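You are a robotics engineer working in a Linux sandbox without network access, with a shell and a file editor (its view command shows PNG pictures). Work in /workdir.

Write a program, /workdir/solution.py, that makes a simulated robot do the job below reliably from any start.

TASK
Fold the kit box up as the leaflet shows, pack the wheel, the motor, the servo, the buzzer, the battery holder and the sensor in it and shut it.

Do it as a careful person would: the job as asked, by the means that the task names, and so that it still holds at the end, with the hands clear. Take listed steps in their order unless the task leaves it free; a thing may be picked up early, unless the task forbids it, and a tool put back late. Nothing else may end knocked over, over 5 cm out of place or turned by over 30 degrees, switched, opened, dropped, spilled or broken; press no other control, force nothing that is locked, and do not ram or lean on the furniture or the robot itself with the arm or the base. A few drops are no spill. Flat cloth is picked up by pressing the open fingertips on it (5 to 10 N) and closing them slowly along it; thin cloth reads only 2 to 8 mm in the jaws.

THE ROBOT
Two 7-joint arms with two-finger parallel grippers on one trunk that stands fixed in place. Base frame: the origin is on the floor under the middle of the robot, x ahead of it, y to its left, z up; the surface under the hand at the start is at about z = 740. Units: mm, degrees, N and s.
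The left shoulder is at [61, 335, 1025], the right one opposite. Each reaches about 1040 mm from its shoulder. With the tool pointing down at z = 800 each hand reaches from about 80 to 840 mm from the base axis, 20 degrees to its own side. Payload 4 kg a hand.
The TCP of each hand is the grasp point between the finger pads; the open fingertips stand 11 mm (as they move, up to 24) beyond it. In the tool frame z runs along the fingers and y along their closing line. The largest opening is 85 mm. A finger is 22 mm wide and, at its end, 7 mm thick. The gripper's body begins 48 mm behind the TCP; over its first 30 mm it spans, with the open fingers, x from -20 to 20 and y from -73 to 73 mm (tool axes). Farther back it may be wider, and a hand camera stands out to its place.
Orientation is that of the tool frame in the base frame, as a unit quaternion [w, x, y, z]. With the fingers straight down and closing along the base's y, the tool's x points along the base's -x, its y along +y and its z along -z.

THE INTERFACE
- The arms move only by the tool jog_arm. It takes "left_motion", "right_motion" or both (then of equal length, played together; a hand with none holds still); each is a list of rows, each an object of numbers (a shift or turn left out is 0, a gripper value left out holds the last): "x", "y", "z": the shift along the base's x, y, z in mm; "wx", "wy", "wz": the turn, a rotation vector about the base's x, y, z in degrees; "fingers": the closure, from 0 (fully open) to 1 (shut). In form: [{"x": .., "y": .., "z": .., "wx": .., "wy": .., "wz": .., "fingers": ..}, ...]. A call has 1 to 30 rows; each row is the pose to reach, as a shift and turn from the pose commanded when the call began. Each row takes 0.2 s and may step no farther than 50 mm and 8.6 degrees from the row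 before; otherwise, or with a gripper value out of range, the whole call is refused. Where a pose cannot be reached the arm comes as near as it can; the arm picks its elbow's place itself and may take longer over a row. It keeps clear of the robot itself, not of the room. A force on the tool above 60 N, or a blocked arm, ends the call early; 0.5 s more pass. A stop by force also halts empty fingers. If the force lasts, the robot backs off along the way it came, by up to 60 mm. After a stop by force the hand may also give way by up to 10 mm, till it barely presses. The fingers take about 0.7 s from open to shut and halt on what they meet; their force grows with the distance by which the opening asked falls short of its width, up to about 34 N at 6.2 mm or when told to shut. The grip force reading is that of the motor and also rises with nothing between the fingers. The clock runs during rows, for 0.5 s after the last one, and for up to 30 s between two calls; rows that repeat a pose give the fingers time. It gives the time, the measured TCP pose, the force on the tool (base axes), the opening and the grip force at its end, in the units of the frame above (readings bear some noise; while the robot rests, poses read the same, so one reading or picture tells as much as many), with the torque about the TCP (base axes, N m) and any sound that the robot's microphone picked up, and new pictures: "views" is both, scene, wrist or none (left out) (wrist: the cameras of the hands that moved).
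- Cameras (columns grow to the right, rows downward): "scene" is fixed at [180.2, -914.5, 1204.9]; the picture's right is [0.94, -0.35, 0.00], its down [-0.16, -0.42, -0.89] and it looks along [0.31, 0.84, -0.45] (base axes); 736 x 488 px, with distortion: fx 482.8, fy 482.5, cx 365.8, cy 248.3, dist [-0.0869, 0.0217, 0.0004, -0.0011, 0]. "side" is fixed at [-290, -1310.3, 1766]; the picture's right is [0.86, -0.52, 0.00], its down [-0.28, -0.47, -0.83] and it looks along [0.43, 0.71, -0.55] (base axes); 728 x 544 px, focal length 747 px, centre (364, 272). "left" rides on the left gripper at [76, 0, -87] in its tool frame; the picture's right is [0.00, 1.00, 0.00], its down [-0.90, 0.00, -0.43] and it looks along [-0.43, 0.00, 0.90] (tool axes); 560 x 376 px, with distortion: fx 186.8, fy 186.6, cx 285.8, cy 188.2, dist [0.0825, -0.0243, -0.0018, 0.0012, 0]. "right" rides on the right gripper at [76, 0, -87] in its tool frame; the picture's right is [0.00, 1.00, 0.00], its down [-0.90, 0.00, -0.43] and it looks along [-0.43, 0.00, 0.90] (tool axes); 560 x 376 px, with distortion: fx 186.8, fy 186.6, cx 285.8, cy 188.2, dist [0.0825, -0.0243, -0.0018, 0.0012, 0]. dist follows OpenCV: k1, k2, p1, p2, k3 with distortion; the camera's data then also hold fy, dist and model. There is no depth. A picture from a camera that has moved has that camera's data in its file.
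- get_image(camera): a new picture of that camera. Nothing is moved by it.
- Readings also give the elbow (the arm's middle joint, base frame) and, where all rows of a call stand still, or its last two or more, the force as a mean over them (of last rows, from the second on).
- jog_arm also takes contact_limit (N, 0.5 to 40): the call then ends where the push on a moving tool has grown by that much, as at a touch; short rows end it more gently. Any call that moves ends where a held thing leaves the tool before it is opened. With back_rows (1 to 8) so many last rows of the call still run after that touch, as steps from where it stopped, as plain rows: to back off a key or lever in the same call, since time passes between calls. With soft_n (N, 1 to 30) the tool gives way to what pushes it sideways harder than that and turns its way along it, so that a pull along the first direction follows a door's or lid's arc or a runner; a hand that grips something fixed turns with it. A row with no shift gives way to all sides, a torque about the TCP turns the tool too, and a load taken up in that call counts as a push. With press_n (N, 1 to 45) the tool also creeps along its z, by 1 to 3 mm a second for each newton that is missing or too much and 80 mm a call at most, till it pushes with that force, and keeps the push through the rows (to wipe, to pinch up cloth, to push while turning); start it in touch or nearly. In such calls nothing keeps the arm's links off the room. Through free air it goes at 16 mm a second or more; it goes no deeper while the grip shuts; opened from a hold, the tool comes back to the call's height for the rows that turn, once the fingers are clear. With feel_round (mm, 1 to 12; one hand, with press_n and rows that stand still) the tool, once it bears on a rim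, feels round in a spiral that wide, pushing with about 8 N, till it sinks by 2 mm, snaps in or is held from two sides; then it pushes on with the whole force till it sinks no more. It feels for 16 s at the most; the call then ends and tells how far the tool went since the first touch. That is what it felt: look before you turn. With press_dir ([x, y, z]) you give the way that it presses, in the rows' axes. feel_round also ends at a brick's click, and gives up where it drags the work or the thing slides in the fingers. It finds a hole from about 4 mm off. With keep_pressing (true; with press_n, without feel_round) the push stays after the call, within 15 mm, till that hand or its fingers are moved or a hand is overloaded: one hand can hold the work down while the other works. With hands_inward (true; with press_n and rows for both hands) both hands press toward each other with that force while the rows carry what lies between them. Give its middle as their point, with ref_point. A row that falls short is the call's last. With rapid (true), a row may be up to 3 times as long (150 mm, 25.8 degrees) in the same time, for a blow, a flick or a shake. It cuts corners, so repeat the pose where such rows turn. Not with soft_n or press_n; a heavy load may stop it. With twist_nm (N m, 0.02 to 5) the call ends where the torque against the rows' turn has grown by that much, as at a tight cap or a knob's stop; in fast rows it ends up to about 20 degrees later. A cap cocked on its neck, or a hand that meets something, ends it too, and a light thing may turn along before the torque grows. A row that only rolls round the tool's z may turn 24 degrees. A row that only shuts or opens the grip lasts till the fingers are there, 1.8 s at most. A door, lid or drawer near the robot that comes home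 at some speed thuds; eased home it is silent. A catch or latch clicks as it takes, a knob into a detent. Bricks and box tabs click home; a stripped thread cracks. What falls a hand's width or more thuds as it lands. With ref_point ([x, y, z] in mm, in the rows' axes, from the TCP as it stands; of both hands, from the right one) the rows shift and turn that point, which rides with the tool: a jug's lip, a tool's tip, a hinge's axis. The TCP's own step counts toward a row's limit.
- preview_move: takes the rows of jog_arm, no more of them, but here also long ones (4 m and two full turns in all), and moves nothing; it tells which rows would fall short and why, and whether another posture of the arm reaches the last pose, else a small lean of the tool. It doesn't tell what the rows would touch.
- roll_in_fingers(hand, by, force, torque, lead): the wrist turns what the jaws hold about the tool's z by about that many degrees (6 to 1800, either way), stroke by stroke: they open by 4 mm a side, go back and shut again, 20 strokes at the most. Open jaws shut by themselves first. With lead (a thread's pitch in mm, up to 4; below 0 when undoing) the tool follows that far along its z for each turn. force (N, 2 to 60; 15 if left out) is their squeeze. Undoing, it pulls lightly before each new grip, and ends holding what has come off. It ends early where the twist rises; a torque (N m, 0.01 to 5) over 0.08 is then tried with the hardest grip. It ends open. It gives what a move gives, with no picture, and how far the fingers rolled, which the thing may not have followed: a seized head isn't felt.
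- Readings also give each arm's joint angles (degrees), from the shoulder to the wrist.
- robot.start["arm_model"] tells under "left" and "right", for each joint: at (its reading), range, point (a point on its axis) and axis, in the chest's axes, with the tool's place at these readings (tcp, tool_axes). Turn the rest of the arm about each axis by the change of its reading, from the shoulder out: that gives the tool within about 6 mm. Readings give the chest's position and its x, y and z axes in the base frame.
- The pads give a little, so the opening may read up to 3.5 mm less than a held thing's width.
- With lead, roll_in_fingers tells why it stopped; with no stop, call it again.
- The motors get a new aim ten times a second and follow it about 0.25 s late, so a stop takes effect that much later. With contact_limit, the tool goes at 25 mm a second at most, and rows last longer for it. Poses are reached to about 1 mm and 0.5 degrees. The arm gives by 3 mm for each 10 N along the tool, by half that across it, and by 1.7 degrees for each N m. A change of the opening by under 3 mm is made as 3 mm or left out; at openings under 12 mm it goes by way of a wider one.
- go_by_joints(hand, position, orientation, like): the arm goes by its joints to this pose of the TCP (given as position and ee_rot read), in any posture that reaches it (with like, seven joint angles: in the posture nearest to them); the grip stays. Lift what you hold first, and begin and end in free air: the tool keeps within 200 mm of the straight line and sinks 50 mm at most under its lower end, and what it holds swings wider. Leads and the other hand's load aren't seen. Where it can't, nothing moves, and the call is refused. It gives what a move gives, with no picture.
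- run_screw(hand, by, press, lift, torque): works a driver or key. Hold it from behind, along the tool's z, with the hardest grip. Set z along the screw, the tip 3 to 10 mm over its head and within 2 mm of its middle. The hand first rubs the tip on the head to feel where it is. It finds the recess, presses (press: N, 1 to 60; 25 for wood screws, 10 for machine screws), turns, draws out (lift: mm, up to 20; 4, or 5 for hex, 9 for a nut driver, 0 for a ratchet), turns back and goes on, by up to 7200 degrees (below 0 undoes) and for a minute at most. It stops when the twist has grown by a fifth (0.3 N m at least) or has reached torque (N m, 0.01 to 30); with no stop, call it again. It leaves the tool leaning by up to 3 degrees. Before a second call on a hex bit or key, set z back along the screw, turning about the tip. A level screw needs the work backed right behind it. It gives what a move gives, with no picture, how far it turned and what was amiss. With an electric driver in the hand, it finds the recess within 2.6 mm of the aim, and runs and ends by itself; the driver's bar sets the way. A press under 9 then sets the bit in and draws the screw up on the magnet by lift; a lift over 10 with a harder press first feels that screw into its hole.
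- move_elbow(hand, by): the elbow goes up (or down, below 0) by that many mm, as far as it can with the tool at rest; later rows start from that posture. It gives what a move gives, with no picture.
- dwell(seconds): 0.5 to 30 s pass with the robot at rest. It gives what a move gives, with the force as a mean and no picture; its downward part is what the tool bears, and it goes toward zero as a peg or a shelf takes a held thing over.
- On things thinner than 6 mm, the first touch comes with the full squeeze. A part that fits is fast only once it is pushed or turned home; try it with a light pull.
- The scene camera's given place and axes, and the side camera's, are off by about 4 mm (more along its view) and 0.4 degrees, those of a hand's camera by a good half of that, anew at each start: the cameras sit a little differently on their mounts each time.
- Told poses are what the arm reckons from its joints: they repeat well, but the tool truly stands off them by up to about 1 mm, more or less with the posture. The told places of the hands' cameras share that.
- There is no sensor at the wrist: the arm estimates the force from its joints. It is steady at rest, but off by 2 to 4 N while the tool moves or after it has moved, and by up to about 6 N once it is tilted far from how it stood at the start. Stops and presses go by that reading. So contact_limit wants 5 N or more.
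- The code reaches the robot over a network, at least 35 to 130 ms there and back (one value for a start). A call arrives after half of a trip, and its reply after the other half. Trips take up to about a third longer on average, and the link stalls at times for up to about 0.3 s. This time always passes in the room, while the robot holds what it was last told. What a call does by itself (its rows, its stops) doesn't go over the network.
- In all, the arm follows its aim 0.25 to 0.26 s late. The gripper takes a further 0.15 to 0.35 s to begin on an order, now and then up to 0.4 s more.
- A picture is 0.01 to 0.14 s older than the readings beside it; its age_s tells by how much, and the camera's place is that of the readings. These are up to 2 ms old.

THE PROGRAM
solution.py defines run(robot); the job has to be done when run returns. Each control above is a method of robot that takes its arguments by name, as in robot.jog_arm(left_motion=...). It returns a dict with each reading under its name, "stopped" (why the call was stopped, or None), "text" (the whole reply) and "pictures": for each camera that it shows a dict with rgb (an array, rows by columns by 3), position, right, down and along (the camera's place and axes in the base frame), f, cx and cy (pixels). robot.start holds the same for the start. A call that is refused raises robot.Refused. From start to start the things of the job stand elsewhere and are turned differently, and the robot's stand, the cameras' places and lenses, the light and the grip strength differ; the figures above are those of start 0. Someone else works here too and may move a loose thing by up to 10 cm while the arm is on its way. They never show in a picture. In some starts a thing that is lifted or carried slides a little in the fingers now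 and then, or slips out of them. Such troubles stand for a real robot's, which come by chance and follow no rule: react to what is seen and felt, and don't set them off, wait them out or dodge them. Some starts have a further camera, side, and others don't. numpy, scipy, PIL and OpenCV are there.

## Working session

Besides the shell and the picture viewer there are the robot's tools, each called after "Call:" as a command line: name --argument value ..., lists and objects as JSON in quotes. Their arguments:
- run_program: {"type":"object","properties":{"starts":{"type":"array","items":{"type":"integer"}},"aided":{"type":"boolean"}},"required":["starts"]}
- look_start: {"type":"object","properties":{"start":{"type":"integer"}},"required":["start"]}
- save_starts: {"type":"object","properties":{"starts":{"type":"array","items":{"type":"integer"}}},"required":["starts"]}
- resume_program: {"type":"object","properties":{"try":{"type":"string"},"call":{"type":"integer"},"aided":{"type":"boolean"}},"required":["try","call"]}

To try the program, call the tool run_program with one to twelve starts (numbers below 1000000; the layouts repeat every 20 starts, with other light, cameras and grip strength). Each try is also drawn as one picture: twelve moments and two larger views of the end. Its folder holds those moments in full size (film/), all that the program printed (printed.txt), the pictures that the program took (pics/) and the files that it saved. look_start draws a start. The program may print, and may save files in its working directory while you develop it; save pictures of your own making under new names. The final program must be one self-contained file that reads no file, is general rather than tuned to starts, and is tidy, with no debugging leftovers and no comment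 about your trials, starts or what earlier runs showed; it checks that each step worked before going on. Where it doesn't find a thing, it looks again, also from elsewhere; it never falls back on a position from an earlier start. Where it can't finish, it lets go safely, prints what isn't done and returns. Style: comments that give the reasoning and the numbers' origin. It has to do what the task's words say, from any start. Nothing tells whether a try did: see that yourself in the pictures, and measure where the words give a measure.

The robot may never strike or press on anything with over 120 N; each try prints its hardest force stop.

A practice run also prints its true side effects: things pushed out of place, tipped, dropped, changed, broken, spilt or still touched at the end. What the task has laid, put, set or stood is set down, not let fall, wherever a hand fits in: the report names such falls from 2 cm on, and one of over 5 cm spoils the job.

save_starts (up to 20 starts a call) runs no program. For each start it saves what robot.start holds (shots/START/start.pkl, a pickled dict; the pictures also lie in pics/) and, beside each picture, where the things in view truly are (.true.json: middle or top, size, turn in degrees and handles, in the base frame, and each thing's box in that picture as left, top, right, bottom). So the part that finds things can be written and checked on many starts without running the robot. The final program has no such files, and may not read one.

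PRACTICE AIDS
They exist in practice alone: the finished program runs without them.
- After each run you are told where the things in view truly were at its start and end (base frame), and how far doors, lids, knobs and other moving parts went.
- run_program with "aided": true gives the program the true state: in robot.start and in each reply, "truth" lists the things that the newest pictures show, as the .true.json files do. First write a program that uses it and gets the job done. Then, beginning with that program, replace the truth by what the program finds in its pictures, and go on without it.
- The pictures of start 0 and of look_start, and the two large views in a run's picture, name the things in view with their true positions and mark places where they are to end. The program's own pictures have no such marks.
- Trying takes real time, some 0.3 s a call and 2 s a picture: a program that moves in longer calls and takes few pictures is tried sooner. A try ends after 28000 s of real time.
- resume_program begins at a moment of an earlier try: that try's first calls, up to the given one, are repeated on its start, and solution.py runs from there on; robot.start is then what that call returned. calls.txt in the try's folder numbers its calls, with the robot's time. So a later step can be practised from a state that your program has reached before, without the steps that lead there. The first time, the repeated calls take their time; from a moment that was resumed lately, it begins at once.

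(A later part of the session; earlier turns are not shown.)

Call:
run_program --starts '[52,57,39,40,41,42,43,44,45,46,47,48]'

```text
start 52: the program ran to its end; ended at 1162 s after 501 calls; force stops 0; side effects: none; picture: runs/088_start52/film.png
truly, at the start (base frame, mm): kit box middle [398.0, -117.0, 741.0], turned 180.0 degrees; wheel middle [494.0, 358.0, 758.0], turned -69.0 degrees; kit box inside top [398.0, -119.0, 743.0], turned 180.0 degrees; motor middle [409.0, 323.0, 760.0], turned 23.0 degrees; servo middle [438.0, 249.0, 759.0], turned 18.0 degrees; buzzer middle [525.0, 280.0, 758.0], turned 16.0 degrees; battery holder middle [320.0, 287.0, 758.0], turned 19.0 degrees; sensor middle [349.0, 213.0, 758.0], turned 24.0 degrees; goods board middle [416.0, 282.0, 744.0], turned -69.0 degrees; kit box front wall middle [398.0, 1.0, 741.0], turned to -0.0 degrees (shut 90.0, open 0.0); kit box wall top middle [399.0, 31.0, 741.0], turned to -0.0 degrees (shut 90.0, open 0.0); kit box inner wall middle [399.0, 60.0, 741.0], turned to -0.0 degrees (shut 90.0, open 0.0); kit box right front ear middle [275.0, 0.0, 741.0], turned to -0.0 degrees (shut 90.0, open 0.0); kit box left front ear middle [521.0, 0.0, 741.0], turned to -0.0 degrees (shut 90.0, open 0.0); kit box right side middle [275.0, -117.0, 741.0], turned to 0.0 degrees (shut 90.0, open 0.0); kit box left side middle [521.0, -118.0, 741.0], turned to 0.0 degrees (shut 90.0, open 0.0)
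truly, at the end (base frame, mm): kit box middle [458.0, -200.0, 741.0], turned 179.0 degrees; wheel middle [402.0, -223.0, 752.0], turned -144.0 degrees; kit box inside top [458.0, -202.0, 743.0], turned 179.0 degrees; motor middle [461.0, -167.0, 754.0], turned -90.0 degrees; servo middle [511.0, -228.0, 753.0], turned 0.0 degrees; buzzer middle [415.0, -154.0, 752.0], turned -90.0 degrees; battery holder middle [457.0, -240.0, 752.0], turned -90.0 degrees; sensor middle [504.0, -157.0, 752.0], turned 89.0 degrees; kit box right lid wing middle [366.0, -203.0, 773.0], turned to 91.1 degrees (shut 90.0, open 0.0); kit box right side middle [361.0, -199.0, 768.0], turned to 89.8 degrees (shut 90.0, open 0.0); kit box lid middle [458.0, -207.0, 794.0], turned to 92.9 degrees (shut 90.0, open 0.0); kit box right back ear middle [389.0, -288.0, 768.0], turned to 89.5 degrees (shut 90.0, open 0.0); kit box right front ear middle [391.0, -111.0, 768.0], turned to 89.6 degrees (shut 90.0, open 0.0); kit box wall top middle [459.0, -112.0, 794.0], turned to 94.5 degrees (shut 90.0, open 0.0); kit box back wall middle [457.0, -293.0, 768.0], turned to 87.7 degrees (shut 90.0, open 0.0); kit box lid flap middle [459.0, -120.0, 771.0], turned to 86.8 degrees (shut 90.0, open 0.0)
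truly, parts that move: kit box front wall turns from 90 (shut) to 0 (open) degrees: -0 at the start, -0 to 90.5 on the way, 89.5 at the end; kit box wall top turns from 90 (shut) to 0 (open) degrees: -0 at the start, -0 to 98.2 on the way, 94.5 at the end; kit box inner wall turns from 90 (shut) to 0 (open) degrees: -0 at the start, -0.1 to 109.7 on the way, 84.7 at the end; kit box right front ear turns from 90 (shut) to 0 (open) degrees: -0 at the start, -37.2 to 156.4 on the way, 89.6 at the end; kit box left front ear turns from 90 (shut) to 0 (open) degrees: -0 at the start, -56.7 to 156 on the way, 89.6 at the end; kit box right side turns from 90 (shut) to 0 (open) degrees: 0 at the start, 0 to 149.1 on the way, 89.8 at the end; kit box left side turns from 90 (shut) to 0 (open) degrees: 0 at the start, 0 to 154.4 on the way, 89.8 at the end; kit box back wall turns from 90 (shut) to 0 (open) degrees: -0 at the start, -0 to 90.5 on the way, 87.7 at the end
The box is folded, packed and shut.

start 57: the program ran to its end; ended at 1127 s after 501 calls; force stops 0; side effects: none; picture: runs/088_start57/film.png
truly, at the start (base frame, mm): kit box middle [458.0, -98.0, 741.0], turned -179.0 degrees; wheel middle [369.0, 191.0, 758.0], turned 88.0 degrees; kit box inside top [458.0, -100.0, 743.0], turned -179.0 degrees; motor middle [460.0, 190.0, 760.0], turned 180.0 degrees; servo middle [464.0, 269.0, 759.0], turned 175.0 degrees; buzzer middle [372.0, 275.0, 758.0], turned 173.0 degrees; battery holder middle [557.0, 186.0, 758.0], turned 176.0 degrees; sensor middle [560.0, 266.0, 758.0], turned -179.0 degrees; kit box front wall middle [455.0, 20.0, 741.0], turned to -0.0 degrees (shut 90.0, open 0.0); kit box wall top middle [454.0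, 50.0, 741.0], turned to -0.0 degrees (shut 90.0, open 0.0); kit box inner wall middle [454.0, 79.0, 741.0], turned to -0.0 degrees (shut 90.0, open 0.0); kit box left side middle [581.0, -95.0, 741.0], turned to 0.0 degrees (shut 90.0, open 0.0); kit box left front ear middle [578.0, 22.0, 741.0], turned to -0.0 degrees (shut 90.0, open 0.0); kit box right side middle [335.0, -101.0, 741.0], turned to 0.0 degrees (shut 90.0, open 0.0); kit box right front ear middle [332.0, 16.0, 741.0], turned to -0.0 degrees (shut 90.0, open 0.0); kit box back wall middle [461.0, -217.0, 741.0], turned to -0.0 degrees (shut 90.0, open 0.0)
truly, at the end (base frame, mm): kit box middle [459.0, -199.0, 741.0], turned 180.0 degrees; wheel middle [406.0, -224.0, 752.0], turned 72.0 degrees; kit box inside top [459.0, -201.0, 743.0], turned 180.0 degrees; motor middle [463.0, -162.0, 754.0], turned 90.0 degrees; servo middle [512.0, -227.0, 753.0], turned 179.0 degrees; buzzer middle [418.0, -153.0, 752.0], turned 87.0 degrees; battery holder middle [459.0, -243.0, 752.0], turned 90.0 degrees; sensor middle [506.0, -156.0, 752.0], turned 90.0 degrees; kit box right lid wing middle [367.0, -202.0, 773.0], turned to 88.7 degrees (shut 90.0, open 0.0); kit box right side middle [363.0, -199.0, 768.0], turned to 89.6 degrees (shut 90.0, open 0.0); kit box lid middle [459.0, -206.0, 794.0], turned to 92.7 degrees (shut 90.0, open 0.0); kit box right back ear middle [391.0, -287.0, 768.0], turned to 89.5 degrees (shut 90.0, open 0.0); kit box right front ear middle [393.0, -110.0, 768.0], turned to 89.6 degrees (shut 90.0, open 0.0); kit box wall top middle [460.0, -111.0, 794.0], turned to 92.8 degrees (shut 90.0, open 0.0); kit box back wall middle [459.0, -292.0, 768.0], turned to 87.6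 degrees (shut 90.0, open 0.0); kit box lid flap middle [460.0, -119.0, 771.0], turned to 87.0 degrees (shut 90.0, open 0.0)
truly, parts that move: kit box front wall turns from 90 (shut) to 0 (open) degrees: -0 at the start, -0 to 90.5 on the way, 89.5 at the end; kit box wall top turns from 90 (shut) to 0 (open) degrees: -0 at the start, -0.4 to 97.6 on the way, 92.8 at the end; kit box inner wall turns from 90 (shut) to 0 (open) degrees: -0 at the start, -1 to 108.9 on the way, 86.5 at the end; kit box left side turns from 90 (shut) to 0 (open) degrees: 0 at the start, 0 to 151.9 on the way, 89.6 at the end; kit box left front ear turns from 90 (shut) to 0 (open) degrees: -0 at the start, -47.7 to 155.7 on the way, 89.6 at the end; kit box right side turns from 90 (shut) to 0 (open) degrees: 0 at the start, 0 to 148.1 on the way, 89.6 at the end; kit box right front ear turns from 90 (shut) to 0 (open) degrees: -0 at the start, -32.9 to 156.3 on the way, 89.6 at the end; kit box back wall turns from 90 (shut) to 0 (open) degrees: -0 at the start, -0 to 90.5 on the way, 87.6 at the end
The box is folded, packed and shut.

start 39: the program ran to its end; ended at 1164 s after 502 calls; force stops 0; side effects: none; picture: runs/088_start39/film.png
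truly, at the start (base frame, mm): kit box middle [419.0, -126.0, 741.0], turned -168.0 degrees; wheel middle [415.0, 381.0, 758.0], turned -16.0 degrees; kit box inside top [419.0, -127.0, 743.0], turned -168.0 degrees; motor middle [393.0, 292.0, 760.0], turned 76.0 degrees; servo middle [469.0, 271.0, 759.0], turned 71.0 degrees; buzzer middle [496.0, 358.0, 758.0], turned 69.0 degrees; battery holder middle [367.0, 199.0, 758.0], turned 72.0 degrees; sensor middle [444.0, 178.0, 758.0], turned 77.0 degrees; goods board middle [429.0, 273.0, 744.0], turned -16.0 degrees; kit box front wall middle [395.0, -10.0, 741.0], turned to -0.0 degrees (shut 90.0, open 0.0); kit box left side middle [539.0, -101.0, 741.0], turned to 0.0 degrees (shut 90.0, open 0.0); kit box left front ear middle [515.0, 14.0, 741.0], turned to -0.0 degrees (shut 90.0, open 0.0); kit box wall top middle [389.0, 19.0, 741.0], turned to -0.0 degrees (shut 90.0, open 0.0); box leaflet middle [705.0, -114.0, 873.0], turned -86.0 degrees; kit box inner wall middle [383.0, 48.0, 741.0], turned to -0.0 degrees (shut 90.0, open 0.0); kit box back wall middle [443.0, -242.0, 741.0], turned to -0.0 degrees (shut 90.0, open 0.0)
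truly, at the end (base frame, mm): kit box middle [457.0, -202.0, 741.0], turned 179.0 degrees; wheel middle [403.0, -226.0, 752.0], turned -1.0 degrees; kit box inside top [457.0, -204.0, 743.0], turned 179.0 degrees; motor middle [463.0, -166.0, 754.0], turned 89.0 degrees; servo middle [511.0, -230.0, 753.0], turned -1.0 degrees; buzzer middle [416.0, -156.0, 752.0], turned 89.0 degrees; battery holder middle [457.0, -242.0, 752.0], turned 89.0 degrees; sensor middle [506.0, -160.0, 752.0], turned 89.0 degrees; kit box right lid wing middle [365.0, -204.0, 773.0], turned to 91.5 degrees (shut 90.0, open 0.0); kit box right side middle [360.0, -200.0, 768.0], turned to 89.5 degrees (shut 90.0, open 0.0); kit box lid middle [457.0, -209.0, 794.0], turned to 92.7 degrees (shut 90.0, open 0.0); kit box right back ear middle [388.0, -289.0, 768.0], turned to 89.5 degrees (shut 90.0, open 0.0); kit box right front ear middle [391.0, -112.0, 768.0], turned to 89.6 degrees (shut 90.0, open 0.0); kit box wall top middle [459.0, -114.0, 794.0], turned to 92.0 degrees (shut 90.0, open 0.0); kit box back wall middle [455.0, -295.0, 768.0], turned to 87.6 degrees (shut 90.0, open 0.0); kit box lid flap middle [458.0, -122.0, 771.0], turned to 87.0 degrees (shut 90.0, open 0.0)
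truly, parts that move: kit box front wall turns from 90 (shut) to 0 (open) degrees: -0 at the start, -0 to 90.5 on the way, 89.5 at the end; kit box left side turns from 90 (shut) to 0 (open) degrees: 0 at the start, 0 to 154 on the way, 89.5 at the end; kit box left front ear turns from 90 (shut) to 0 (open) degrees: -0 at the start, -55.4 to 157.1 on the way, 89.6 at the end; kit box wall top turns from 90 (shut) to 0 (open) degrees: -0 at the start, -0.1 to 98.3 on the way, 92 at the end; kit box inner wall turns from 90 (shut) to 0 (open) degrees: -0 at the start, -0.6 to 109.1 on the way, 87.2 at the end; kit box back wall turns from 90 (shut) to 0 (open) degrees: -0 at the start, -0 to 90.5 on the way, 87.6 at the end; kit box left back ear turns from 90 (shut) to 0 (open) degrees: 0 at the start, -55.4 to 156.5 on the way, 89.5 at the end; kit box right back ear turns from 90 (shut) to 0 (open) degrees: 0 at the start, -34.6 to 156.1 on the way, 89.5 at the end
The box is folded, packed and shut.

start 40: the program ran to its end; ended at 1117 s after 501 calls; force stops 0; side effects: none; picture: runs/088_start40/film.png
truly, at the start (base frame, mm): kit box middle [449.0, -160.0, 741.0], turned 172.0 degrees; wheel middle [654.0, 232.0, 758.0], turned -114.0 degrees; kit box inside top [449.0, -162.0, 743.0], turned 172.0 degrees; motor middle [569.0, 266.0, 760.0], turned -22.0 degrees; servo middle [537.0, 194.0, 759.0], turned -27.0 degrees; buzzer middle [620.0, 155.0, 758.0], turned -29.0 degrees; battery holder middle [481.0, 305.0, 758.0], turned -26.0 degrees; sensor middle [449.0, 231.0, 758.0], turned -21.0 degrees; goods board middle [545.0, 233.0, 744.0], turned -114.0 degrees; kit box front wall middle [465.0, -43.0, 741.0], turned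 to -0.0 degrees (shut 90.0, open 0.0); kit box wall top middle [469.0, -14.0, 741.0], turned to -0.0 degrees (shut 90.0, open 0.0); kit box inner wall middle [473.0, 16.0, 741.0], turned to -0.0 degrees (shut 90.0, open 0.0); kit box right front ear middle [343.0, -28.0, 741.0], turned to -0.0 degrees (shut 90.0, open 0.0); kit box left front ear middle [586.0, -60.0, 741.0], turned to -0.0 degrees (shut 90.0, open 0.0); kit box right side middle [327.0, -144.0, 741.0], turned to 0.0 degrees (shut 90.0, open 0.0); kit box left side middle [571.0, -177.0, 741.0], turned to 0.0 degrees (shut 90.0, open 0.0)
truly, at the end (base frame, mm): kit box middle [458.0, -199.0, 741.0], turned -180.0 degrees; wheel middle [403.0, -223.0, 752.0], turned 144.0 degrees; kit box inside top [458.0, -201.0, 743.0], turned -180.0 degrees; motor middle [462.0, -165.0, 754.0], turned -90.0 degrees; servo middle [512.0, -226.0, 753.0], turned 0.0 degrees; buzzer middle [416.0, -154.0, 752.0], turned -92.0 degrees; battery holder middle [458.0, -239.0, 752.0], turned -90.0 degrees; sensor middle [505.0, -157.0, 752.0], turned -90.0 degrees; kit box right lid wing middle [367.0, -203.0, 773.0], turned to 91.2 degrees (shut 90.0, open 0.0); kit box right side middle [361.0, -199.0, 768.0], turned to 89.7 degrees (shut 90.0, open 0.0); kit box lid middle [458.0, -206.0, 794.0], turned to 92.7 degrees (shut 90.0, open 0.0); kit box right back ear middle [391.0, -288.0, 768.0], turned to 89.5 degrees (shut 90.0, open 0.0); kit box right front ear middle [391.0, -111.0, 768.0], turned to 89.6 degrees (shut 90.0, open 0.0); kit box wall top middle [458.0, -110.0, 794.0], turned to 93.6 degrees (shut 90.0, open 0.0); kit box back wall middle [458.0, -292.0, 768.0], turned to 87.6 degrees (shut 90.0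, open 0.0); kit box lid flap middle [458.0, -119.0, 771.0], turned to 87.0 degrees (shut 90.0, open 0.0)
truly, parts that move: kit box front wall turns from 90 (shut) to 0 (open) degrees: -0 at the start, -0 to 90.5 on the way, 89.5 at the end; kit box wall top turns from 90 (shut) to 0 (open) degrees: -0 at the start, -0 to 98.3 on the way, 93.6 at the end; kit box inner wall turns from 90 (shut) to 0 (open) degrees: -0 at the start, -0.7 to 109.5 on the way, 85.6 at the end; kit box right front ear turns from 90 (shut) to 0 (open) degrees: -0 at the start, -32.8 to 156.3 on the way, 89.6 at the end; kit box left front ear turns from 90 (shut) to 0 (open) degrees: -0 at the start, -53.2 to 155.9 on the way, 89.6 at the end; kit box right side turns from 90 (shut) to 0 (open) degrees: 0 at the start, 0 to 148.1 on the way, 89.7 at the end; kit box left side turns from 90 (shut) to 0 (open) degrees: 0 at the start, 0 to 153.4 on the way, 89.7 at the end; kit box back wall turns from 90 (shut) to 0 (open) degrees: -0 at the start, -0 to 90.5 on the way, 87.6 at the end
The box is folded, packed and shut.

start 41: the program ran to its end; ended at 1167 s after 517 calls; force stops 0; side effects: none; picture: runs/088_start41/film.png
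truly, at the start (base frame, mm): kit box middle [423.0, -122.0, 741.0], turned 162.0 degrees; wheel middle [346.0, 313.0, 758.0], turned 53.0 degrees; kit box inside top [422.0, -124.0, 743.0], turned 162.0 degrees; motor middle [420.0, 260.0, 760.0], turned 145.0 degrees; servo middle [468.0, 323.0, 759.0], turned 140.0 degrees; buzzer middle [396.0, 381.0, 758.0], turned 138.0 degrees; battery holder middle [498.0, 202.0, 758.0], turned 141.0 degrees; sensor middle [545.0, 266.0, 758.0], turned 146.0 degrees; kit box front wall middle [459.0, -9.0, 741.0], turned to -0.0 degrees (shut 90.0, open 0.0); kit box wall top middle [468.0, 19.0, 741.0], turned to -0.0 degrees (shut 90.0, open 0.0); kit box inner wall middle [476.0, 47.0, 741.0], turned to -0.0 degrees (shut 90.0, open 0.0); kit box left side middle [540.0, -159.0, 741.0], turned to 0.0 degrees (shut 90.0, open 0.0); kit box left front ear middle [576.0, -47.0, 741.0], turned to -0.0 degrees (shut 90.0, open 0.0); kit box right side middle [305.0, -85.0, 741.0], turned to 0.0 degrees (shut 90.0, open 0.0); kit box right front ear middle [341.0, 27.0, 741.0], turned to -0.0 degrees (shut 90.0, open 0.0); goods board middle [451.0, 287.0, 744.0], turned 53.0 degrees
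truly, at the end (base frame, mm): kit box middle [459.0, -195.0, 741.0], turned 180.0 degrees; wheel middle [405.0, -219.0, 752.0], turned -43.0 degrees; kit box inside top [459.0, -197.0, 743.0], turned 180.0 degrees; motor middle [464.0, -157.0, 754.0], turned 89.0 degrees; servo middle [511.0, -222.0, 753.0], turned 178.0 degrees; buzzer middle [418.0, -149.0, 752.0], turned 90.0 degrees; battery holder middle [460.0, -236.0, 752.0], turned 90.0 degrees; sensor middle [507.0, -152.0, 752.0], turned 90.0 degrees; kit box right lid wing middle [366.0, -199.0, 773.0], turned to 88.0 degrees (shut 90.0, open 0.0); kit box right side middle [362.0, -195.0, 768.0], turned to 89.8 degrees (shut 90.0, open 0.0); kit box lid middle [459.0, -203.0, 794.0], turned to 92.8 degrees (shut 90.0, open 0.0); kit box right back ear middle [391.0, -284.0, 768.0], turned to 89.5 degrees (shut 90.0, open 0.0); kit box right front ear middle [392.0, -107.0, 768.0], turned to 89.6 degrees (shut 90.0, open 0.0); kit box wall top middle [459.0, -107.0, 794.0], turned to 94.6 degrees (shut 90.0, open 0.0); kit box back wall middle [458.0, -288.0, 768.0], turned to 87.6 degrees (shut 90.0, open 0.0); kit box lid flap middle [459.0, -115.0, 771.0], turned to 87.0 degrees (shut 90.0, open 0.0)
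truly, parts that move: kit box front wall turns from 90 (shut) to 0 (open) degrees: -0 at the start, -0 to 90.5 on the way, 89.5 at the end; kit box wall top turns from 90 (shut) to 0 (open) degrees: -0 at the start, -0.3 to 97.6 on the way, 94.6 at the end; kit box inner wall turns from 90 (shut) to 0 (open) degrees: -0 at the start, -0.7 to 108.8 on the way, 84.6 at the end; kit box left side turns from 90 (shut) to 0 (open) degrees: 0 at the start, 0 to 153.8 on the way, 89.8 at the end; kit box left front ear turns from 90 (shut) to 0 (open) degrees: -0 at the start, -54.6 to 156.8 on the way, 89.6 at the end; kit box right side turns from 90 (shut) to 0 (open) degrees: 0 at the start, 0 to 148.1 on the way, 89.8 at the end; kit box right front ear turns from 90 (shut) to 0 (open) degrees: -0 at the start, -32.9 to 155.7 on the way, 89.6 at the end; kit box back wall turns from 90 (shut) to 0 (open) degrees: -0 at the start, -0 to 90.5 on the way, 87.6 at the end
The sensor has slipped out of the fingers.
The box is folded, packed and shut.

start 42: the program ran to its end; ended at 1154 s after 506 calls; force stops 0; side effects: none; picture: runs/088_start42/film.png
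truly, at the start (base frame, mm): kit box middle [467.0, -45.0, 741.0], turned 165.0 degrees; wheel middle [394.0, 265.0, 758.0], turned 97.0 degrees; kit box inside top [467.0, -47.0, 743.0], turned 165.0 degrees; motor middle [484.0, 279.0, 760.0], turned -171.0 degrees; servo middle [475.0, 357.0, 759.0], turned -176.0 degrees; buzzer middle [383.0, 348.0, 758.0], turned -178.0 degrees; battery holder middle [580.0, 291.0, 758.0], turned -175.0 degrees; sensor middle [570.0, 370.0, 758.0], turned -170.0 degrees; kit box right side middle [349.0, -13.0, 741.0], turned to 0.0 degrees (shut 90.0, open 0.0); kit box right back ear middle [318.0, -126.0, 741.0], turned to 0.0 degrees (shut 90.0, open 0.0); kit box right front ear middle [380.0, 101.0, 741.0], turned to -0.0 degrees (shut 90.0, open 0.0); kit box back wall middle [436.0, -159.0, 741.0], turned to -0.0 degrees (shut 90.0, open 0.0); kit box front wall middle [499.0, 69.0, 741.0], turned to -0.0 degrees (shut 90.0, open 0.0); kit box wall top middle [507.0, 97.0, 741.0], turned to -0.0 degrees (shut 90.0, open 0.0); kit box inner wall middle [515.0, 126.0, 741.0], turned to -0.0 degrees (shut 90.0, open 0.0); kit box left side middle [586.0, -78.0, 741.0], turned to 0.0 degrees (shut 90.0, open 0.0)
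truly, at the end (base frame, mm): kit box middle [459.0, -200.0, 741.0], turned 179.0 degrees; kit box inside top [459.0, -202.0, 743.0], turned 179.0 degrees; buzzer middle [418.0, -153.0, 752.0], turned 87.0 degrees; battery holder middle [459.0, -239.0, 752.0], turned 89.0 degrees; kit box right lid wing middle [369.0, -202.0, 773.0], turned to 94.7 degrees (shut 90.0, open 0.0); kit box right side middle [362.0, -198.0, 768.0], turned to 89.5 degrees (shut 90.0, open 0.0); kit box lid middle [459.0, -207.0, 793.0], turned to 93.1 degrees (shut 90.0, open 0.0); kit box right back ear middle [390.0, -287.0, 768.0], turned to 89.5 degrees (shut 90.0, open 0.0); kit box wall top middle [460.0, -111.0, 794.0], turned to 92.7 degrees (shut 90.0, open 0.0); kit box back wall middle [458.0, -292.0, 768.0], turned to 87.7 degrees (shut 90.0, open 0.0); kit box lid flap middle [460.0, -120.0, 770.0], turned to 86.7 degrees (shut 90.0, open 0.0); kit box inner wall middle [460.0, -115.0, 768.0], turned to 86.6 degrees (shut 90.0, open 0.0); kit box front wall middle [460.0, -108.0, 768.0], turned to 89.5 degrees (shut 90.0, open 0.0); kit box left back ear middle [525.0, -289.0, 768.0], turned to 89.5 degrees (shut 90.0, open 0.0); kit box left lid wing middle [550.0, -205.0, 773.0], turned to 92.2 degrees (shut 90.0, open 0.0); kit box left side middle [556.0, -201.0, 768.0], turned to 89.5 degrees (shut 90.0, open 0.0)
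truly, parts that move: kit box right side turns from 90 (shut) to 0 (open) degrees: 0 at the start, 0 to 147.3 on the way, 89.5 at the end; kit box right back ear turns from 90 (shut) to 0 (open) degrees: 0 at the start, -29.3 to 156 on the way, 89.5 at the end; kit box right front ear turns from 90 (shut) to 0 (open) degrees: -0 at the start, -29.4 to 155.7 on the way, 89.6 at the end; kit box back wall turns from 90 (shut) to 0 (open) degrees: -0 at the start, -0 to 90.5 on the way, 87.7 at the end; kit box front wall turns from 90 (shut) to 0 (open) degrees: -0 at the start, -0 to 90.6 on the way, 89.5 at the end; kit box wall top turns from 90 (shut) to 0 (open) degrees: -0 at the start, -0.7 to 98.3 on the way, 92.7 at the end; kit box inner wall turns from 90 (shut) to 0 (open) degrees: -0 at the start, -1.2 to 108.3 on the way, 86.6 at the end; kit box left side turns from 90 (shut) to 0 (open) degrees: 0 at the start, 0 to 152.8 on the way, 89.5 at the end
The box is folded, packed and shut.

start 43: the program ran to its end; ended at 1159 s after 488 calls; force stops 0; side effects: none; picture: runs/088_start43/film.png
truly, at the start (base frame, mm): kit box middle [512.0, -100.0, 741.0], turned -167.0 degrees; wheel middle [406.0, 249.0, 758.0], turned 89.0 degrees; kit box inside top [512.0, -102.0, 743.0], turned -167.0 degrees; motor middle [497.0, 249.0, 760.0], turned -179.0 degrees; servo middle [499.0, 328.0, 759.0], turned 176.0 degrees; buzzer middle [407.0, 333.0, 758.0], turned 174.0 degrees; battery holder middle [594.0, 248.0, 758.0], turned 177.0 degrees; sensor middle [595.0, 328.0, 758.0], turned -178.0 degrees; kit box left side middle [632.0, -73.0, 741.0], turned to 0.0 degrees (shut 90.0, open 0.0); goods board middle [506.0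, 289.0, 744.0], turned 89.0 degrees; kit box front wall middle [486.0, 15.0, 741.0], turned to -0.0 degrees (shut 90.0, open 0.0); kit box back wall middle [538.0, -215.0, 741.0], turned to -0.0 degrees (shut 90.0, open 0.0); kit box wall top middle [479.0, 45.0, 741.0], turned to -0.0 degrees (shut 90.0, open 0.0); kit box left front ear middle [606.0, 42.0, 741.0], turned to -0.0 degrees (shut 90.0, open 0.0); kit box right side middle [392.0, -127.0, 741.0], turned to 0.0 degrees (shut 90.0, open 0.0); kit box left back ear middle [658.0, -188.0, 741.0], turned to 0.0 degrees (shut 90.0, open 0.0)
truly, at the end (base frame, mm): kit box middle [456.0, -198.0, 741.0], turned 179.0 degrees; wheel middle [400.0, -221.0, 752.0], turned -2.0 degrees; kit box inside top [456.0, -200.0, 743.0], turned 179.0 degrees; motor middle [461.0, -162.0, 754.0], turned 88.0 degrees; servo middle [508.0, -226.0, 753.0], turned 178.0 degrees; buzzer middle [415.0, -151.0, 752.0], turned 88.0 degrees; battery holder middle [457.0, -239.0, 752.0], turned 88.0 degrees; sensor middle [503.0, -158.0, 752.0], turned 89.0 degrees; kit box right lid wing middle [363.0, -200.0, 773.0], turned to 88.1 degrees (shut 90.0, open 0.0); kit box right side middle [359.0, -196.0, 768.0], turned to 89.6 degrees (shut 90.0, open 0.0); kit box lid middle [456.0, -205.0, 794.0], turned to 92.9 degrees (shut 90.0, open 0.0); kit box right back ear middle [386.0, -285.0, 768.0], turned to 89.5 degrees (shut 90.0, open 0.0); kit box wall top middle [458.0, -110.0, 794.0], turned to 93.4 degrees (shut 90.0, open 0.0); kit box back wall middle [453.0, -291.0, 768.0], turned to 87.6 degrees (shut 90.0, open 0.0); kit box lid flap middle [458.0, -118.0, 771.0], turned to 86.9 degrees (shut 90.0, open 0.0); kit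 box inner wall middle [458.0, -113.0, 768.0], turned to 85.8 degrees (shut 90.0, open 0.0)
truly, parts that move: kit box left side turns from 90 (shut) to 0 (open) degrees: 0 at the start, 0 to 152.1 on the way, 89.7 at the end; kit box front wall turns from 90 (shut) to 0 (open) degrees: -0 at the start, -0 to 90.5 on the way, 89.5 at the end; kit box back wall turns from 90 (shut) to 0 (open) degrees: -0 at the start, -0 to 90.5 on the way, 87.6 at the end; kit box wall top turns from 90 (shut) to 0 (open) degrees: -0 at the start, -0.2 to 97.9 on the way, 93.4 at the end; kit box left front ear turns from 90 (shut) to 0 (open) degrees: -0 at the start, -48.5 to 156.4 on the way, 89.6 at the end; kit box right side turns from 90 (shut) to 0 (open) degrees: 0 at the start, 0 to 148.2 on the way, 89.6 at the end; kit box left back ear turns from 90 (shut) to 0 (open) degrees: 0 at the start, -48.5 to 155.9 on the way, 89.5 at the end; kit box right back ear turns from 90 (shut) to 0 (open) degrees: 0 at the start, -33.3 to 156 on the way, 89.5 at the end
The motor isn't where it was seen.
The box is folded, packed and shut.

start 44: the program ran to its end; ended at 1082 s after 487 calls; force stops 0; side effects: none; picture: runs/088_start44/film.png
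truly, at the start (base frame, mm): kit box middle [517.0, -138.0, 741.0], turned 178.0 degrees; wheel middle [622.0, 239.0, 758.0], turned -112.0 degrees; kit box inside top [517.0, -140.0, 743.0], turned 178.0 degrees; motor middle [536.0, 271.0, 760.0], turned -20.0 degrees; servo middle [507.0, 198.0, 759.0], turned -25.0 degrees; buzzer middle [591.0, 161.0, 758.0], turned -27.0 degrees; battery holder middle [446.0, 307.0, 758.0], turned -24.0 degrees; sensor middle [417.0, 232.0, 758.0], turned -19.0 degrees; kit box front wall middle [521.0, -20.0, 741.0], turned to -0.0 degrees (shut 90.0, open 0.0); kit box wall top middle [522.0, 10.0, 741.0], turned to -0.0 degrees (shut 90.0, open 0.0); kit box left side middle [640.0, -142.0, 741.0], turned to 0.0 degrees (shut 90.0, open 0.0); kit box left front ear middle [644.0, -24.0, 741.0], turned to -0.0 degrees (shut 90.0, open 0.0); kit box inner wall middle [523.0, 40.0, 741.0], turned to -0.0 degrees (shut 90.0, open 0.0); kit box right side middle [394.0, -134.0, 741.0], turned to 0.0 degrees (shut 90.0, open 0.0); kit box right front ear middle [398.0, -17.0, 741.0], turned to -0.0 degrees (shut 90.0, open 0.0); kit box back wall middle [514.0, -256.0, 741.0], turned to -0.0 degrees (shut 90.0, open 0.0)
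truly, at the end (base frame, mm): kit box middle [456.0, -196.0, 741.0], turned 180.0 degrees; wheel middle [402.0, -220.0, 752.0], turned 143.0 degrees; motor middle [461.0, -161.0, 754.0], turned -90.0 degrees; servo middle [509.0, -224.0, 753.0], turned 1.0 degrees; buzzer middle [415.0, -150.0, 752.0], turned -91.0 degrees; battery holder middle [455.0, -236.0, 752.0], turned -90.0 degrees; sensor middle [503.0, -155.0, 752.0], turned -90.0 degrees; kit box right lid wing middle [364.0, -200.0, 773.0], turned to 88.7 degrees (shut 90.0, open 0.0); kit box right side middle [359.0, -196.0, 768.0], turned to 89.8 degrees (shut 90.0, open 0.0); kit box lid middle [456.0, -203.0, 794.0], turned to 92.9 degrees (shut 90.0, open 0.0); kit box right back ear middle [388.0, -284.0, 768.0], turned to 89.5 degrees (shut 90.0, open 0.0); kit box right front ear middle [389.0, -107.0, 768.0], turned to 89.6 degrees (shut 90.0, open 0.0); kit box wall top middle [456.0, -108.0, 794.0], turned to 94.4 degrees (shut 90.0, open 0.0); kit box back wall middle [456.0, -289.0, 768.0], turned to 87.6 degrees (shut 90.0, open 0.0); kit box lid flap middle [456.0, -116.0, 771.0], turned to 86.9 degrees (shut 90.0, open 0.0); kit box inner wall middle [456.0, -111.0, 768.0], turned to 84.8 degrees (shut 90.0, open 0.0)
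truly, parts that move: kit box front wall turns from 90 (shut) to 0 (open) degrees: -0 at the start, -0 to 90.5 on the way, 89.5 at the end; kit box wall top turns from 90 (shut) to 0 (open) degrees: -0 at the start, -0 to 97.4 on the way, 94.4 at the end; kit box left side turns from 90 (shut) to 0 (open) degrees: 0 at the start, 0 to 151.6 on the way, 89.9 at the end; kit box left front ear turns from 90 (shut) to 0 (open) degrees: -0 at the start, -46.7 to 155.9 on the way, 89.6 at the end; kit box inner wall turns from 90 (shut) to 0 (open) degrees: -0 at the start, -0.6 to 109 on the way, 84.8 at the end; kit box right side turns from 90 (shut) to 0 (open) degrees: 0 at the start, 0 to 148.6 on the way, 89.8 at the end; kit box right front ear turns from 90 (shut) to 0 (open) degrees: -0 at the start, -35.2 to 156.7 on the way, 89.6 at the end; kit box back wall turns from 90 (shut) to 0 (open) degrees: -0 at the start, -0 to 90.5 on the way, 87.6 at the end
The box is folded, packed and shut.

start 45: the program ran to its end; ended at 1156 s after 505 calls; force stops 0; side effects: none; picture: runs/088_start45/film.png
truly, at the start (base frame, mm): kit box middle [447.0, -119.0, 741.0], turned 173.0 degrees; wheel middle [591.0, 248.0, 758.0], turned -94.0 degrees; kit box inside top [447.0, -121.0, 743.0], turned 173.0 degrees; motor middle [500.0, 252.0, 760.0], turned -2.0 degrees; servo middle [494.0, 173.0, 759.0], turned -7.0 degrees; buzzer middle [585.0, 164.0, 758.0], turned -9.0 degrees; battery holder middle [403.0, 259.0, 758.0], turned -6.0 degrees; sensor middle [398.0, 179.0, 758.0], turned -1.0 degrees; goods board middle [488.0, 213.0, 744.0], turned -94.0 degrees; kit box front wall middle [461.0, -1.0, 741.0], turned to -0.0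 degrees (shut 90.0, open 0.0); kit box wall top middle [464.0, 28.0, 741.0], turned to -0.0 degrees (shut 90.0, open 0.0); kit box inner wall middle [467.0, 58.0, 741.0], turned to -0.0 degrees (shut 90.0, open 0.0); kit box left side middle [570.0, -133.0, 741.0], turned to 0.0 degrees (shut 90.0, open 0.0); kit box right side middle [325.0, -105.0, 741.0], turned to 0.0 degrees (shut 90.0, open 0.0); kit box left front ear middle [583.0, -16.0, 741.0], turned to -0.0 degrees (shut 90.0, open 0.0); kit box right front ear middle [338.0, 12.0, 741.0], turned to -0.0 degrees (shut 90.0, open 0.0)
truly, at the end (base frame, mm): kit box middle [457.0, -197.0, 741.0], turned -180.0 degrees; wheel middle [404.0, -222.0, 752.0], turned -108.0 degrees; kit box inside top [457.0, -198.0, 743.0], turned -180.0 degrees; motor middle [461.0, -163.0, 754.0], turned -89.0 degrees; servo middle [511.0, -222.0, 753.0], turned 1.0 degrees; buzzer middle [415.0, -151.0, 752.0], turned -87.0 degrees; battery holder middle [458.0, -238.0, 752.0], turned -90.0 degrees; sensor middle [504.0, -154.0, 752.0], turned -89.0 degrees; kit box right lid wing middle [365.0, -201.0, 774.0], turned to 89.6 degrees (shut 90.0, open 0.0); kit box right side middle [361.0, -197.0, 768.0], turned to 89.7 degrees (shut 90.0, open 0.0); kit box lid middle [458.0, -204.0, 794.0], turned to 92.4 degrees (shut 90.0, open 0.0); kit box right back ear middle [391.0, -286.0, 768.0], turned to 89.5 degrees (shut 90.0, open 0.0); kit box right front ear middle [389.0, -109.0, 768.0], turned to 89.6 degrees (shut 90.0, open 0.0); kit box wall top middle [457.0, -108.0, 794.0], turned to 93.3 degrees (shut 90.0, open 0.0); kit box back wall middle [458.0, -289.0, 768.0], turned to 87.6 degrees (shut 90.0, open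 0.0); kit box lid flap middle [457.0, -116.0, 772.0], turned to 87.3 degrees (shut 90.0, open 0.0)
truly, parts that move: kit box front wall turns from 90 (shut) to 0 (open) degrees: -0 at the start, -0 to 90.6 on the way, 89.5 at the end; kit box wall top turns from 90 (shut) to 0 (open) degrees: -0 at the start, -0 to 98.5 on the way, 93.3 at the end; kit box inner wall turns from 90 (shut) to 0 (open) degrees: -0 at the start, -0.7 to 108.3 on the way, 85.9 at the end; kit box left side turns from 90 (shut) to 0 (open) degrees: 0 at the start, 0 to 153.6 on the way, 89.6 at the end; kit box right side turns from 90 (shut) to 0 (open) degrees: 0 at the start, 0 to 146.1 on the way, 89.7 at the end; kit box left front ear turns from 90 (shut) to 0 (open) degrees: -0 at the start, -54 to 156.4 on the way, 89.6 at the end; kit box right front ear turns from 90 (shut) to 0 (open) degrees: -0 at the start, -27.2 to 156.5 on the way, 89.6 at the end; kit box back wall turns from 90 (shut) to 0 (open) degrees: -0 at the start, -0 to 90.5 on the way, 87.6 at the end
The buzzer isn't where it was seen.
The box is folded, packed and shut.

start 46: the program ran to its end; ended at 1180 s after 505 calls; force stops 0; side effects: none; picture: runs/088_start46/film.png
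truly, at the start (base frame, mm): kit box middle [454.0, -112.0, 741.0], turned -158.0 degrees; wheel middle [541.0, 137.0, 758.0], turned 157.0 degrees; kit box inside top [454.0, -113.0, 743.0], turned -158.0 degrees; motor middle [575.0, 222.0, 760.0], turned -111.0 degrees; servo middle [503.0, 254.0, 759.0], turned -116.0 degrees; buzzer middle [464.0, 171.0, 758.0], turned -118.0 degrees; battery holder middle [614.0, 310.0, 758.0], turned -115.0 degrees; sensor middle [540.0, 342.0, 758.0], turned -110.0 degrees; kit box front wall middle [410.0, -2.0, 741.0], turned to -0.0 degrees (shut 90.0, open 0.0); kit box left side middle [568.0, -66.0, 741.0], turned to 0.0 degrees (shut 90.0, open 0.0); kit box right side middle [339.0, -158.0, 741.0], turned to 0.0 degrees (shut 90.0, open 0.0); kit box wall top middle [398.0, 26.0, 741.0], turned to -0.0 degrees (shut 90.0, open 0.0); kit box back wall middle [497.0, -222.0, 741.0], turned to -0.0 degrees (shut 90.0, open 0.0); kit box left front ear middle [524.0, 43.0, 741.0], turned to -0.0 degrees (shut 90.0, open 0.0); kit box inner wall middle [387.0, 53.0, 741.0], turned to -0.0 degrees (shut 90.0, open 0.0); kit box right front ear middle [296.0, -48.0, 741.0], turned to -0.0 degrees (shut 90.0, open 0.0)
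truly, at the end (base frame, mm): kit box middle [459.0, -198.0, 741.0], turned 180.0 degrees; wheel middle [404.0, -222.0, 752.0], turned 36.0 degrees; kit box inside top [459.0, -200.0, 743.0], turned 180.0 degrees; motor middle [463.0, -163.0, 754.0], turned -91.0 degrees; servo middle [511.0, -225.0, 753.0], turned 178.0 degrees; buzzer middle [417.0, -152.0, 752.0], turned -90.0 degrees; battery holder middle [456.0, -238.0, 752.0], turned -91.0 degrees; sensor middle [506.0, -155.0, 752.0], turned -90.0 degrees; kit box right lid wing middle [367.0, -201.0, 772.0], turned to 92.5 degrees (shut 90.0, open 0.0); kit box right side middle [362.0, -197.0, 768.0], turned to 89.6 degrees (shut 90.0, open 0.0); kit box lid middle [458.0, -205.0, 793.0], turned to 93.1 degrees (shut 90.0, open 0.0); kit box right back ear middle [391.0, -286.0, 768.0], turned to 89.5 degrees (shut 90.0, open 0.0); kit box right front ear middle [392.0, -109.0, 768.0], turned to 89.6 degrees (shut 90.0, open 0.0); kit box wall top middle [459.0, -109.0, 794.0], turned to 93.1 degrees (shut 90.0, open 0.0); kit box back wall middle [458.0, -290.0, 768.0], turned to 87.7 degrees (shut 90.0, open 0.0); kit box lid flap middle [459.0, -118.0, 770.0], turned to 86.7 degrees (shut 90.0, open 0.0)
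truly, parts that move: kit box front wall turns from 90 (shut) to 0 (open) degrees: -0 at the start, -0 to 90.6 on the way, 89.5 at the end; kit box left side turns from 90 (shut) to 0 (open) degrees: 0 at the start, 0 to 153.3 on the way, 89.6 at the end; kit box right side turns from 90 (shut) to 0 (open) degrees: 0 at the start, 0 to 148.7 on the way, 89.6 at the end; kit box wall top turns from 90 (shut) to 0 (open) degrees: -0 at the start, -0.3 to 98.5 on the way, 93.1 at the end; kit box back wall turns from 90 (shut) to 0 (open) degrees: -0 at the start, -0 to 90.5 on the way, 87.7 at the end; kit box left front ear turns from 90 (shut) to 0 (open) degrees: -0 at the start, -52.8 to 156 on the way, 89.6 at the end; kit box inner wall turns from 90 (shut) to 0 (open) degrees: -0 at the start, -0.8 to 109.2 on the way, 86.1 at the end; kit box right front ear turns from 90 (shut) to 0 (open) degrees: -0 at the start, -35.7 to 156.5 on the way, 89.6 at the end
The box is folded, packed and shut.

start 47: the program ran to its end; ended at 1120 s after 485 calls; force stops 0; side effects: none; picture: runs/088_start47/film.png
truly, at the start (base frame, mm): kit box middle [488.0, -133.0, 741.0], turned -162.0 degrees; wheel middle [500.0, 175.0, 758.0], turned 168.0 degrees; kit box inside top [489.0, -134.0, 743.0], turned -162.0 degrees; motor middle [517.0, 265.0, 760.0], turned -100.0 degrees; servo middle [440.0, 282.0, 759.0], turned -105.0 degrees; buzzer middle [417.0, 193.0, 758.0], turned -107.0 degrees; battery holder middle [537.0, 360.0, 758.0], turned -104.0 degrees; sensor middle [459.0, 376.0, 758.0], turned -99.0 degrees; kit box front wall middle [451.0, -20.0, 741.0], turned to -0.0 degrees (shut 90.0, open 0.0); kit box wall top middle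 [442.0, 8.0, 741.0], turned to -0.0 degrees (shut 90.0, open 0.0); kit box inner wall middle [432.0, 36.0, 741.0], turned to -0.0 degrees (shut 90.0, open 0.0); kit box left front ear middle [568.0, 18.0, 741.0], turned to -0.0 degrees (shut 90.0, open 0.0); kit box right front ear middle [335.0, -60.0, 741.0], turned to -0.0 degrees (shut 90.0, open 0.0); kit box left side middle [605.0, -94.0, 741.0], turned to 0.0 degrees (shut 90.0, open 0.0); kit box right side middle [372.0, -172.0, 741.0], turned to 0.0 degrees (shut 90.0, open 0.0); kit box back wall middle [526.0, -245.0, 741.0], turned to -0.0 degrees (shut 90.0, open 0.0)
truly, at the end (base frame, mm): kit box middle [457.0, -196.0, 741.0], turned -180.0 degrees; wheel middle [403.0, -220.0, 752.0], turned -179.0 degrees; kit box inside top [457.0, -197.0, 743.0], turned -180.0 degrees; motor middle [461.0, -160.0, 754.0], turned -90.0 degrees; servo middle [510.0, -222.0, 753.0], turned -180.0 degrees; buzzer middle [415.0, -149.0, 752.0], turned -91.0 degrees; battery holder middle [458.0, -236.0, 752.0], turned -89.0 degrees; sensor middle [505.0, -153.0, 752.0], turned -90.0 degrees; kit box right lid wing middle [366.0, -200.0, 773.0], turned to 93.6 degrees (shut 90.0, open 0.0); kit box right side middle [360.0, -196.0, 768.0], turned to 89.4 degrees (shut 90.0, open 0.0); kit box lid middle [457.0, -203.0, 794.0], turned to 93.0 degrees (shut 90.0, open 0.0); kit box right back ear middle [390.0, -284.0, 768.0], turned to 89.5 degrees (shut 90.0, open 0.0); kit box right front ear middle [389.0, -107.0, 768.0], turned to 89.6 degrees (shut 90.0, open 0.0); kit box wall top middle [457.0, -107.0, 794.0], turned to 91.2 degrees (shut 90.0, open 0.0); kit box back wall middle [457.0, -288.0, 768.0],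 turned to 87.7 degrees (shut 90.0, open 0.0); kit box lid flap middle [457.0, -115.0, 770.0], turned to 86.8 degrees (shut 90.0, open 0.0)
truly, parts that move: kit box front wall turns from 90 (shut) to 0 (open) degrees: -0 at the start, -0 to 90.6 on the way, 89.5 at the end; kit box wall top turns from 90 (shut) to 0 (open) degrees: -0 at the start, -0 to 98.5 on the way, 91.2 at the end; kit box inner wall turns from 90 (shut) to 0 (open) degrees: -0 at the start, -0.7 to 109 on the way, 88.1 at the end; kit box left front ear turns from 90 (shut) to 0 (open) degrees: -0 at the start, -43.3 to 156.4 on the way, 89.6 at the end; kit box right front ear turns from 90 (shut) to 0 (open) degrees: -0 at the start, -38.7 to 156.5 on the way, 89.6 at the end; kit box left side turns from 90 (shut) to 0 (open) degrees: 0 at the start, 0 to 150.8 on the way, 89.4 at the end; kit box right side turns from 90 (shut) to 0 (open) degrees: 0 at the start, 0 to 149.5 on the way, 89.4 at the end; kit box back wall turns from 90 (shut) to 0 (open) degrees: -0 at the start, -0 to 90.5 on the way, 87.7 at the end
The box is folded, packed and shut.

start 48: the program ran to its end; ended at 1154 s after 503 calls; force stops 0; side effects: none; picture: runs/088_start48/film.png
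truly, at the start (base frame, mm): kit box middle [527.0, -113.0, 741.0], turned -175.0 degrees; wheel middle [414.0, 268.0, 758.0], turned 69.0 degrees; kit box inside top [528.0, -115.0, 743.0], turned -175.0 degrees; motor middle [500.0, 237.0, 760.0], turned 161.0 degrees; servo middle [528.0, 311.0, 759.0], turned 156.0 degrees; buzzer middle [443.0, 346.0, 758.0], turned 154.0 degrees; battery holder middle [590.0, 204.0, 758.0], turned 157.0 degrees; sensor middle [618.0, 278.0, 758.0], turned 162.0 degrees; goods board middle [522.0, 272.0, 744.0], turned 69.0 degrees; kit box right front ear middle [395.0, -6.0, 741.0], turned to -0.0 degrees (shut 90.0, open 0.0); kit box right side middle [405.0, -123.0, 741.0], turned to 0.0 degrees (shut 90.0, open 0.0); kit box front wall middle [518.0, 5.0, 741.0], turned to -0.0 degrees (shut 90.0, open 0.0); kit box wall top middle [515.0, 35.0, 741.0], turned to -0.0 degrees (shut 90.0, open 0.0); kit box inner wall middle [513.0, 64.0, 741.0], turned to -0.0 degrees (shut 90.0, open 0.0); kit box right back ear middle [414.0, -240.0, 741.0], turned to 0.0 degrees (shut 90.0, open 0.0); kit box back wall middle [537.0, -231.0, 741.0], turned to -0.0 degrees (shut 90.0, open 0.0)
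truly, at the end (base frame, mm): kit box middle [457.0, -198.0, 741.0], turned 179.0 degrees; wheel middle [403.0, -222.0, 752.0], turned -36.0 degrees; kit box inside top [457.0, -200.0, 743.0], turned 179.0 degrees; motor middle [462.0, -163.0, 754.0], turned 90.0 degrees; servo middle [511.0, -225.0, 753.0], turned 180.0 degrees; buzzer middle [415.0, -152.0, 752.0], turned 90.0 degrees; battery holder middle [457.0, -239.0, 752.0], turned 90.0 degrees; sensor middle [505.0, -158.0, 752.0], turned 88.0 degrees; kit box right lid wing middle [366.0, -201.0, 773.0], turned to 92.5 degrees (shut 90.0, open 0.0); kit box right side middle [361.0, -197.0, 768.0], turned to 89.6 degrees (shut 90.0, open 0.0); kit box lid middle [457.0, -205.0, 793.0], turned to 93.0 degrees (shut 90.0, open 0.0); kit box right back ear middle [389.0, -286.0, 768.0], turned to 89.5 degrees (shut 90.0, open 0.0); kit box right front ear middle [391.0, -109.0, 768.0], turned to 89.6 degrees (shut 90.0, open 0.0); kit box wall top middle [458.0, -110.0, 794.0], turned to 93.4 degrees (shut 90.0, open 0.0); kit box back wall middle [456.0, -291.0, 768.0], turned to 87.7 degrees (shut 90.0, open 0.0); kit box lid flap middle [458.0, -118.0, 770.0], turned to 86.8 degrees (shut 90.0, open 0.0)
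truly, parts that move: kit box right front ear turns from 90 (shut) to 0 (open) degrees: -0 at the start, -30.9 to 156 on the way, 89.6 at the end; kit box right side turns from 90 (shut) to 0 (open) degrees: 0 at the start, 0 to 147.6 on the way, 89.6 at the end; kit box front wall turns from 90 (shut) to 0 (open) degrees: -0 at the start, -0 to 90.5 on the way, 89.5 at the end; kit box wall top turns from 90 (shut) to 0 (open) degrees: -0 at the start, -0 to 97.4 on the way, 93.4 at the end; kit box inner wall turns from 90 (shut) to 0 (open) degrees: -0 at the start, -0.1 to 108.7 on the way, 85.9 at the end; kit box right back ear turns from 90 (shut) to 0 (open) degrees: 0 at the start, -30.9 to 156.3 on the way, 89.5 at the end; kit box back wall turns from 90 (shut) to 0 (open) degrees: -0 at the start, -0 to 90.5 on the way, 87.7 at the end; kit box left back ear turns from 90 (shut) to 0 (open) degrees: 0 at the start, -45.4 to 156.4 on the way, 89.5 at the end
The battery holder has slipped out of the fingers.
The box is folded, packed and shut.
```

View /workdir/runs/088_start42/film.png

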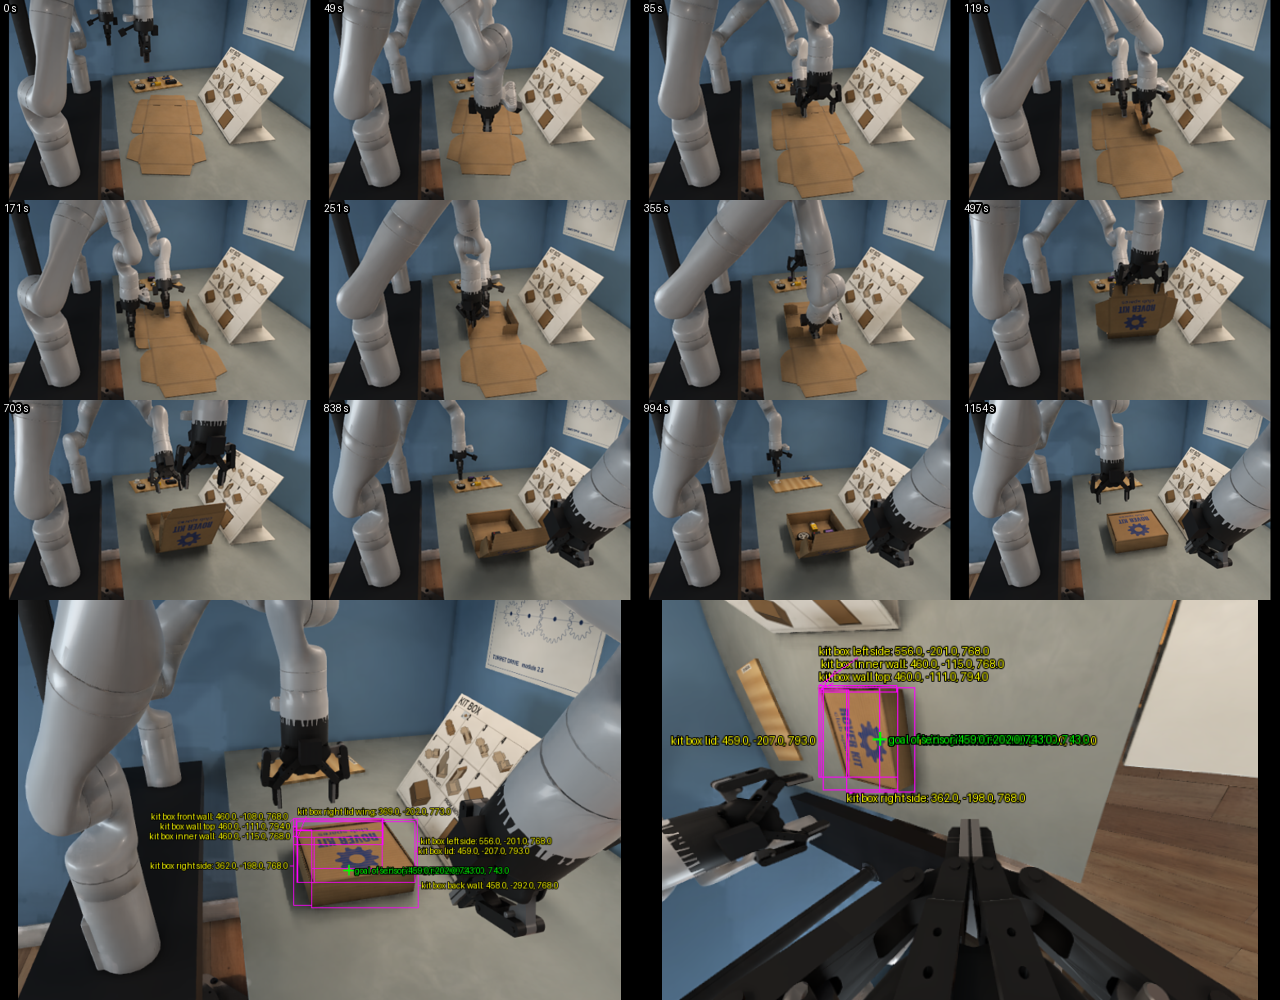

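```bash
cd /workdir; ls runs/088_start42 runs/088_start42/film; ls runs/088_start42/pics | grep png | tail -8; cat runs/088_start42/printed.txt
```

```text
runs/088_start42:
calls.txt
film
film.png
pics
printed.txt
solution.py

runs/088_start42/film:
00_0s.png
01_49s.png
02_85s.png
03_119s.png
04_171s.png
05_251s.png
06_355s.png
07_497s.png
08_703s.png
09_838s.png
10_994s.png
11_1154s.png
479_left.png
482_left.png
498_left.png
501_left.png
517_left.png
520_left.png
525_left.png
560_left.png
The box is folded, packed and shut.
```

```bash
cd /workdir && python3 -c "
import cv2
a=cv2.imread('runs/088_start42/pics/525_left.png'); cv2.imwrite('v/m.png',cv2.resize(a[40:300,130:440],None,fx=2.5,fy=2.5,interpolation=cv2.INTER_CUBIC))"
```

```text
(no output)
```

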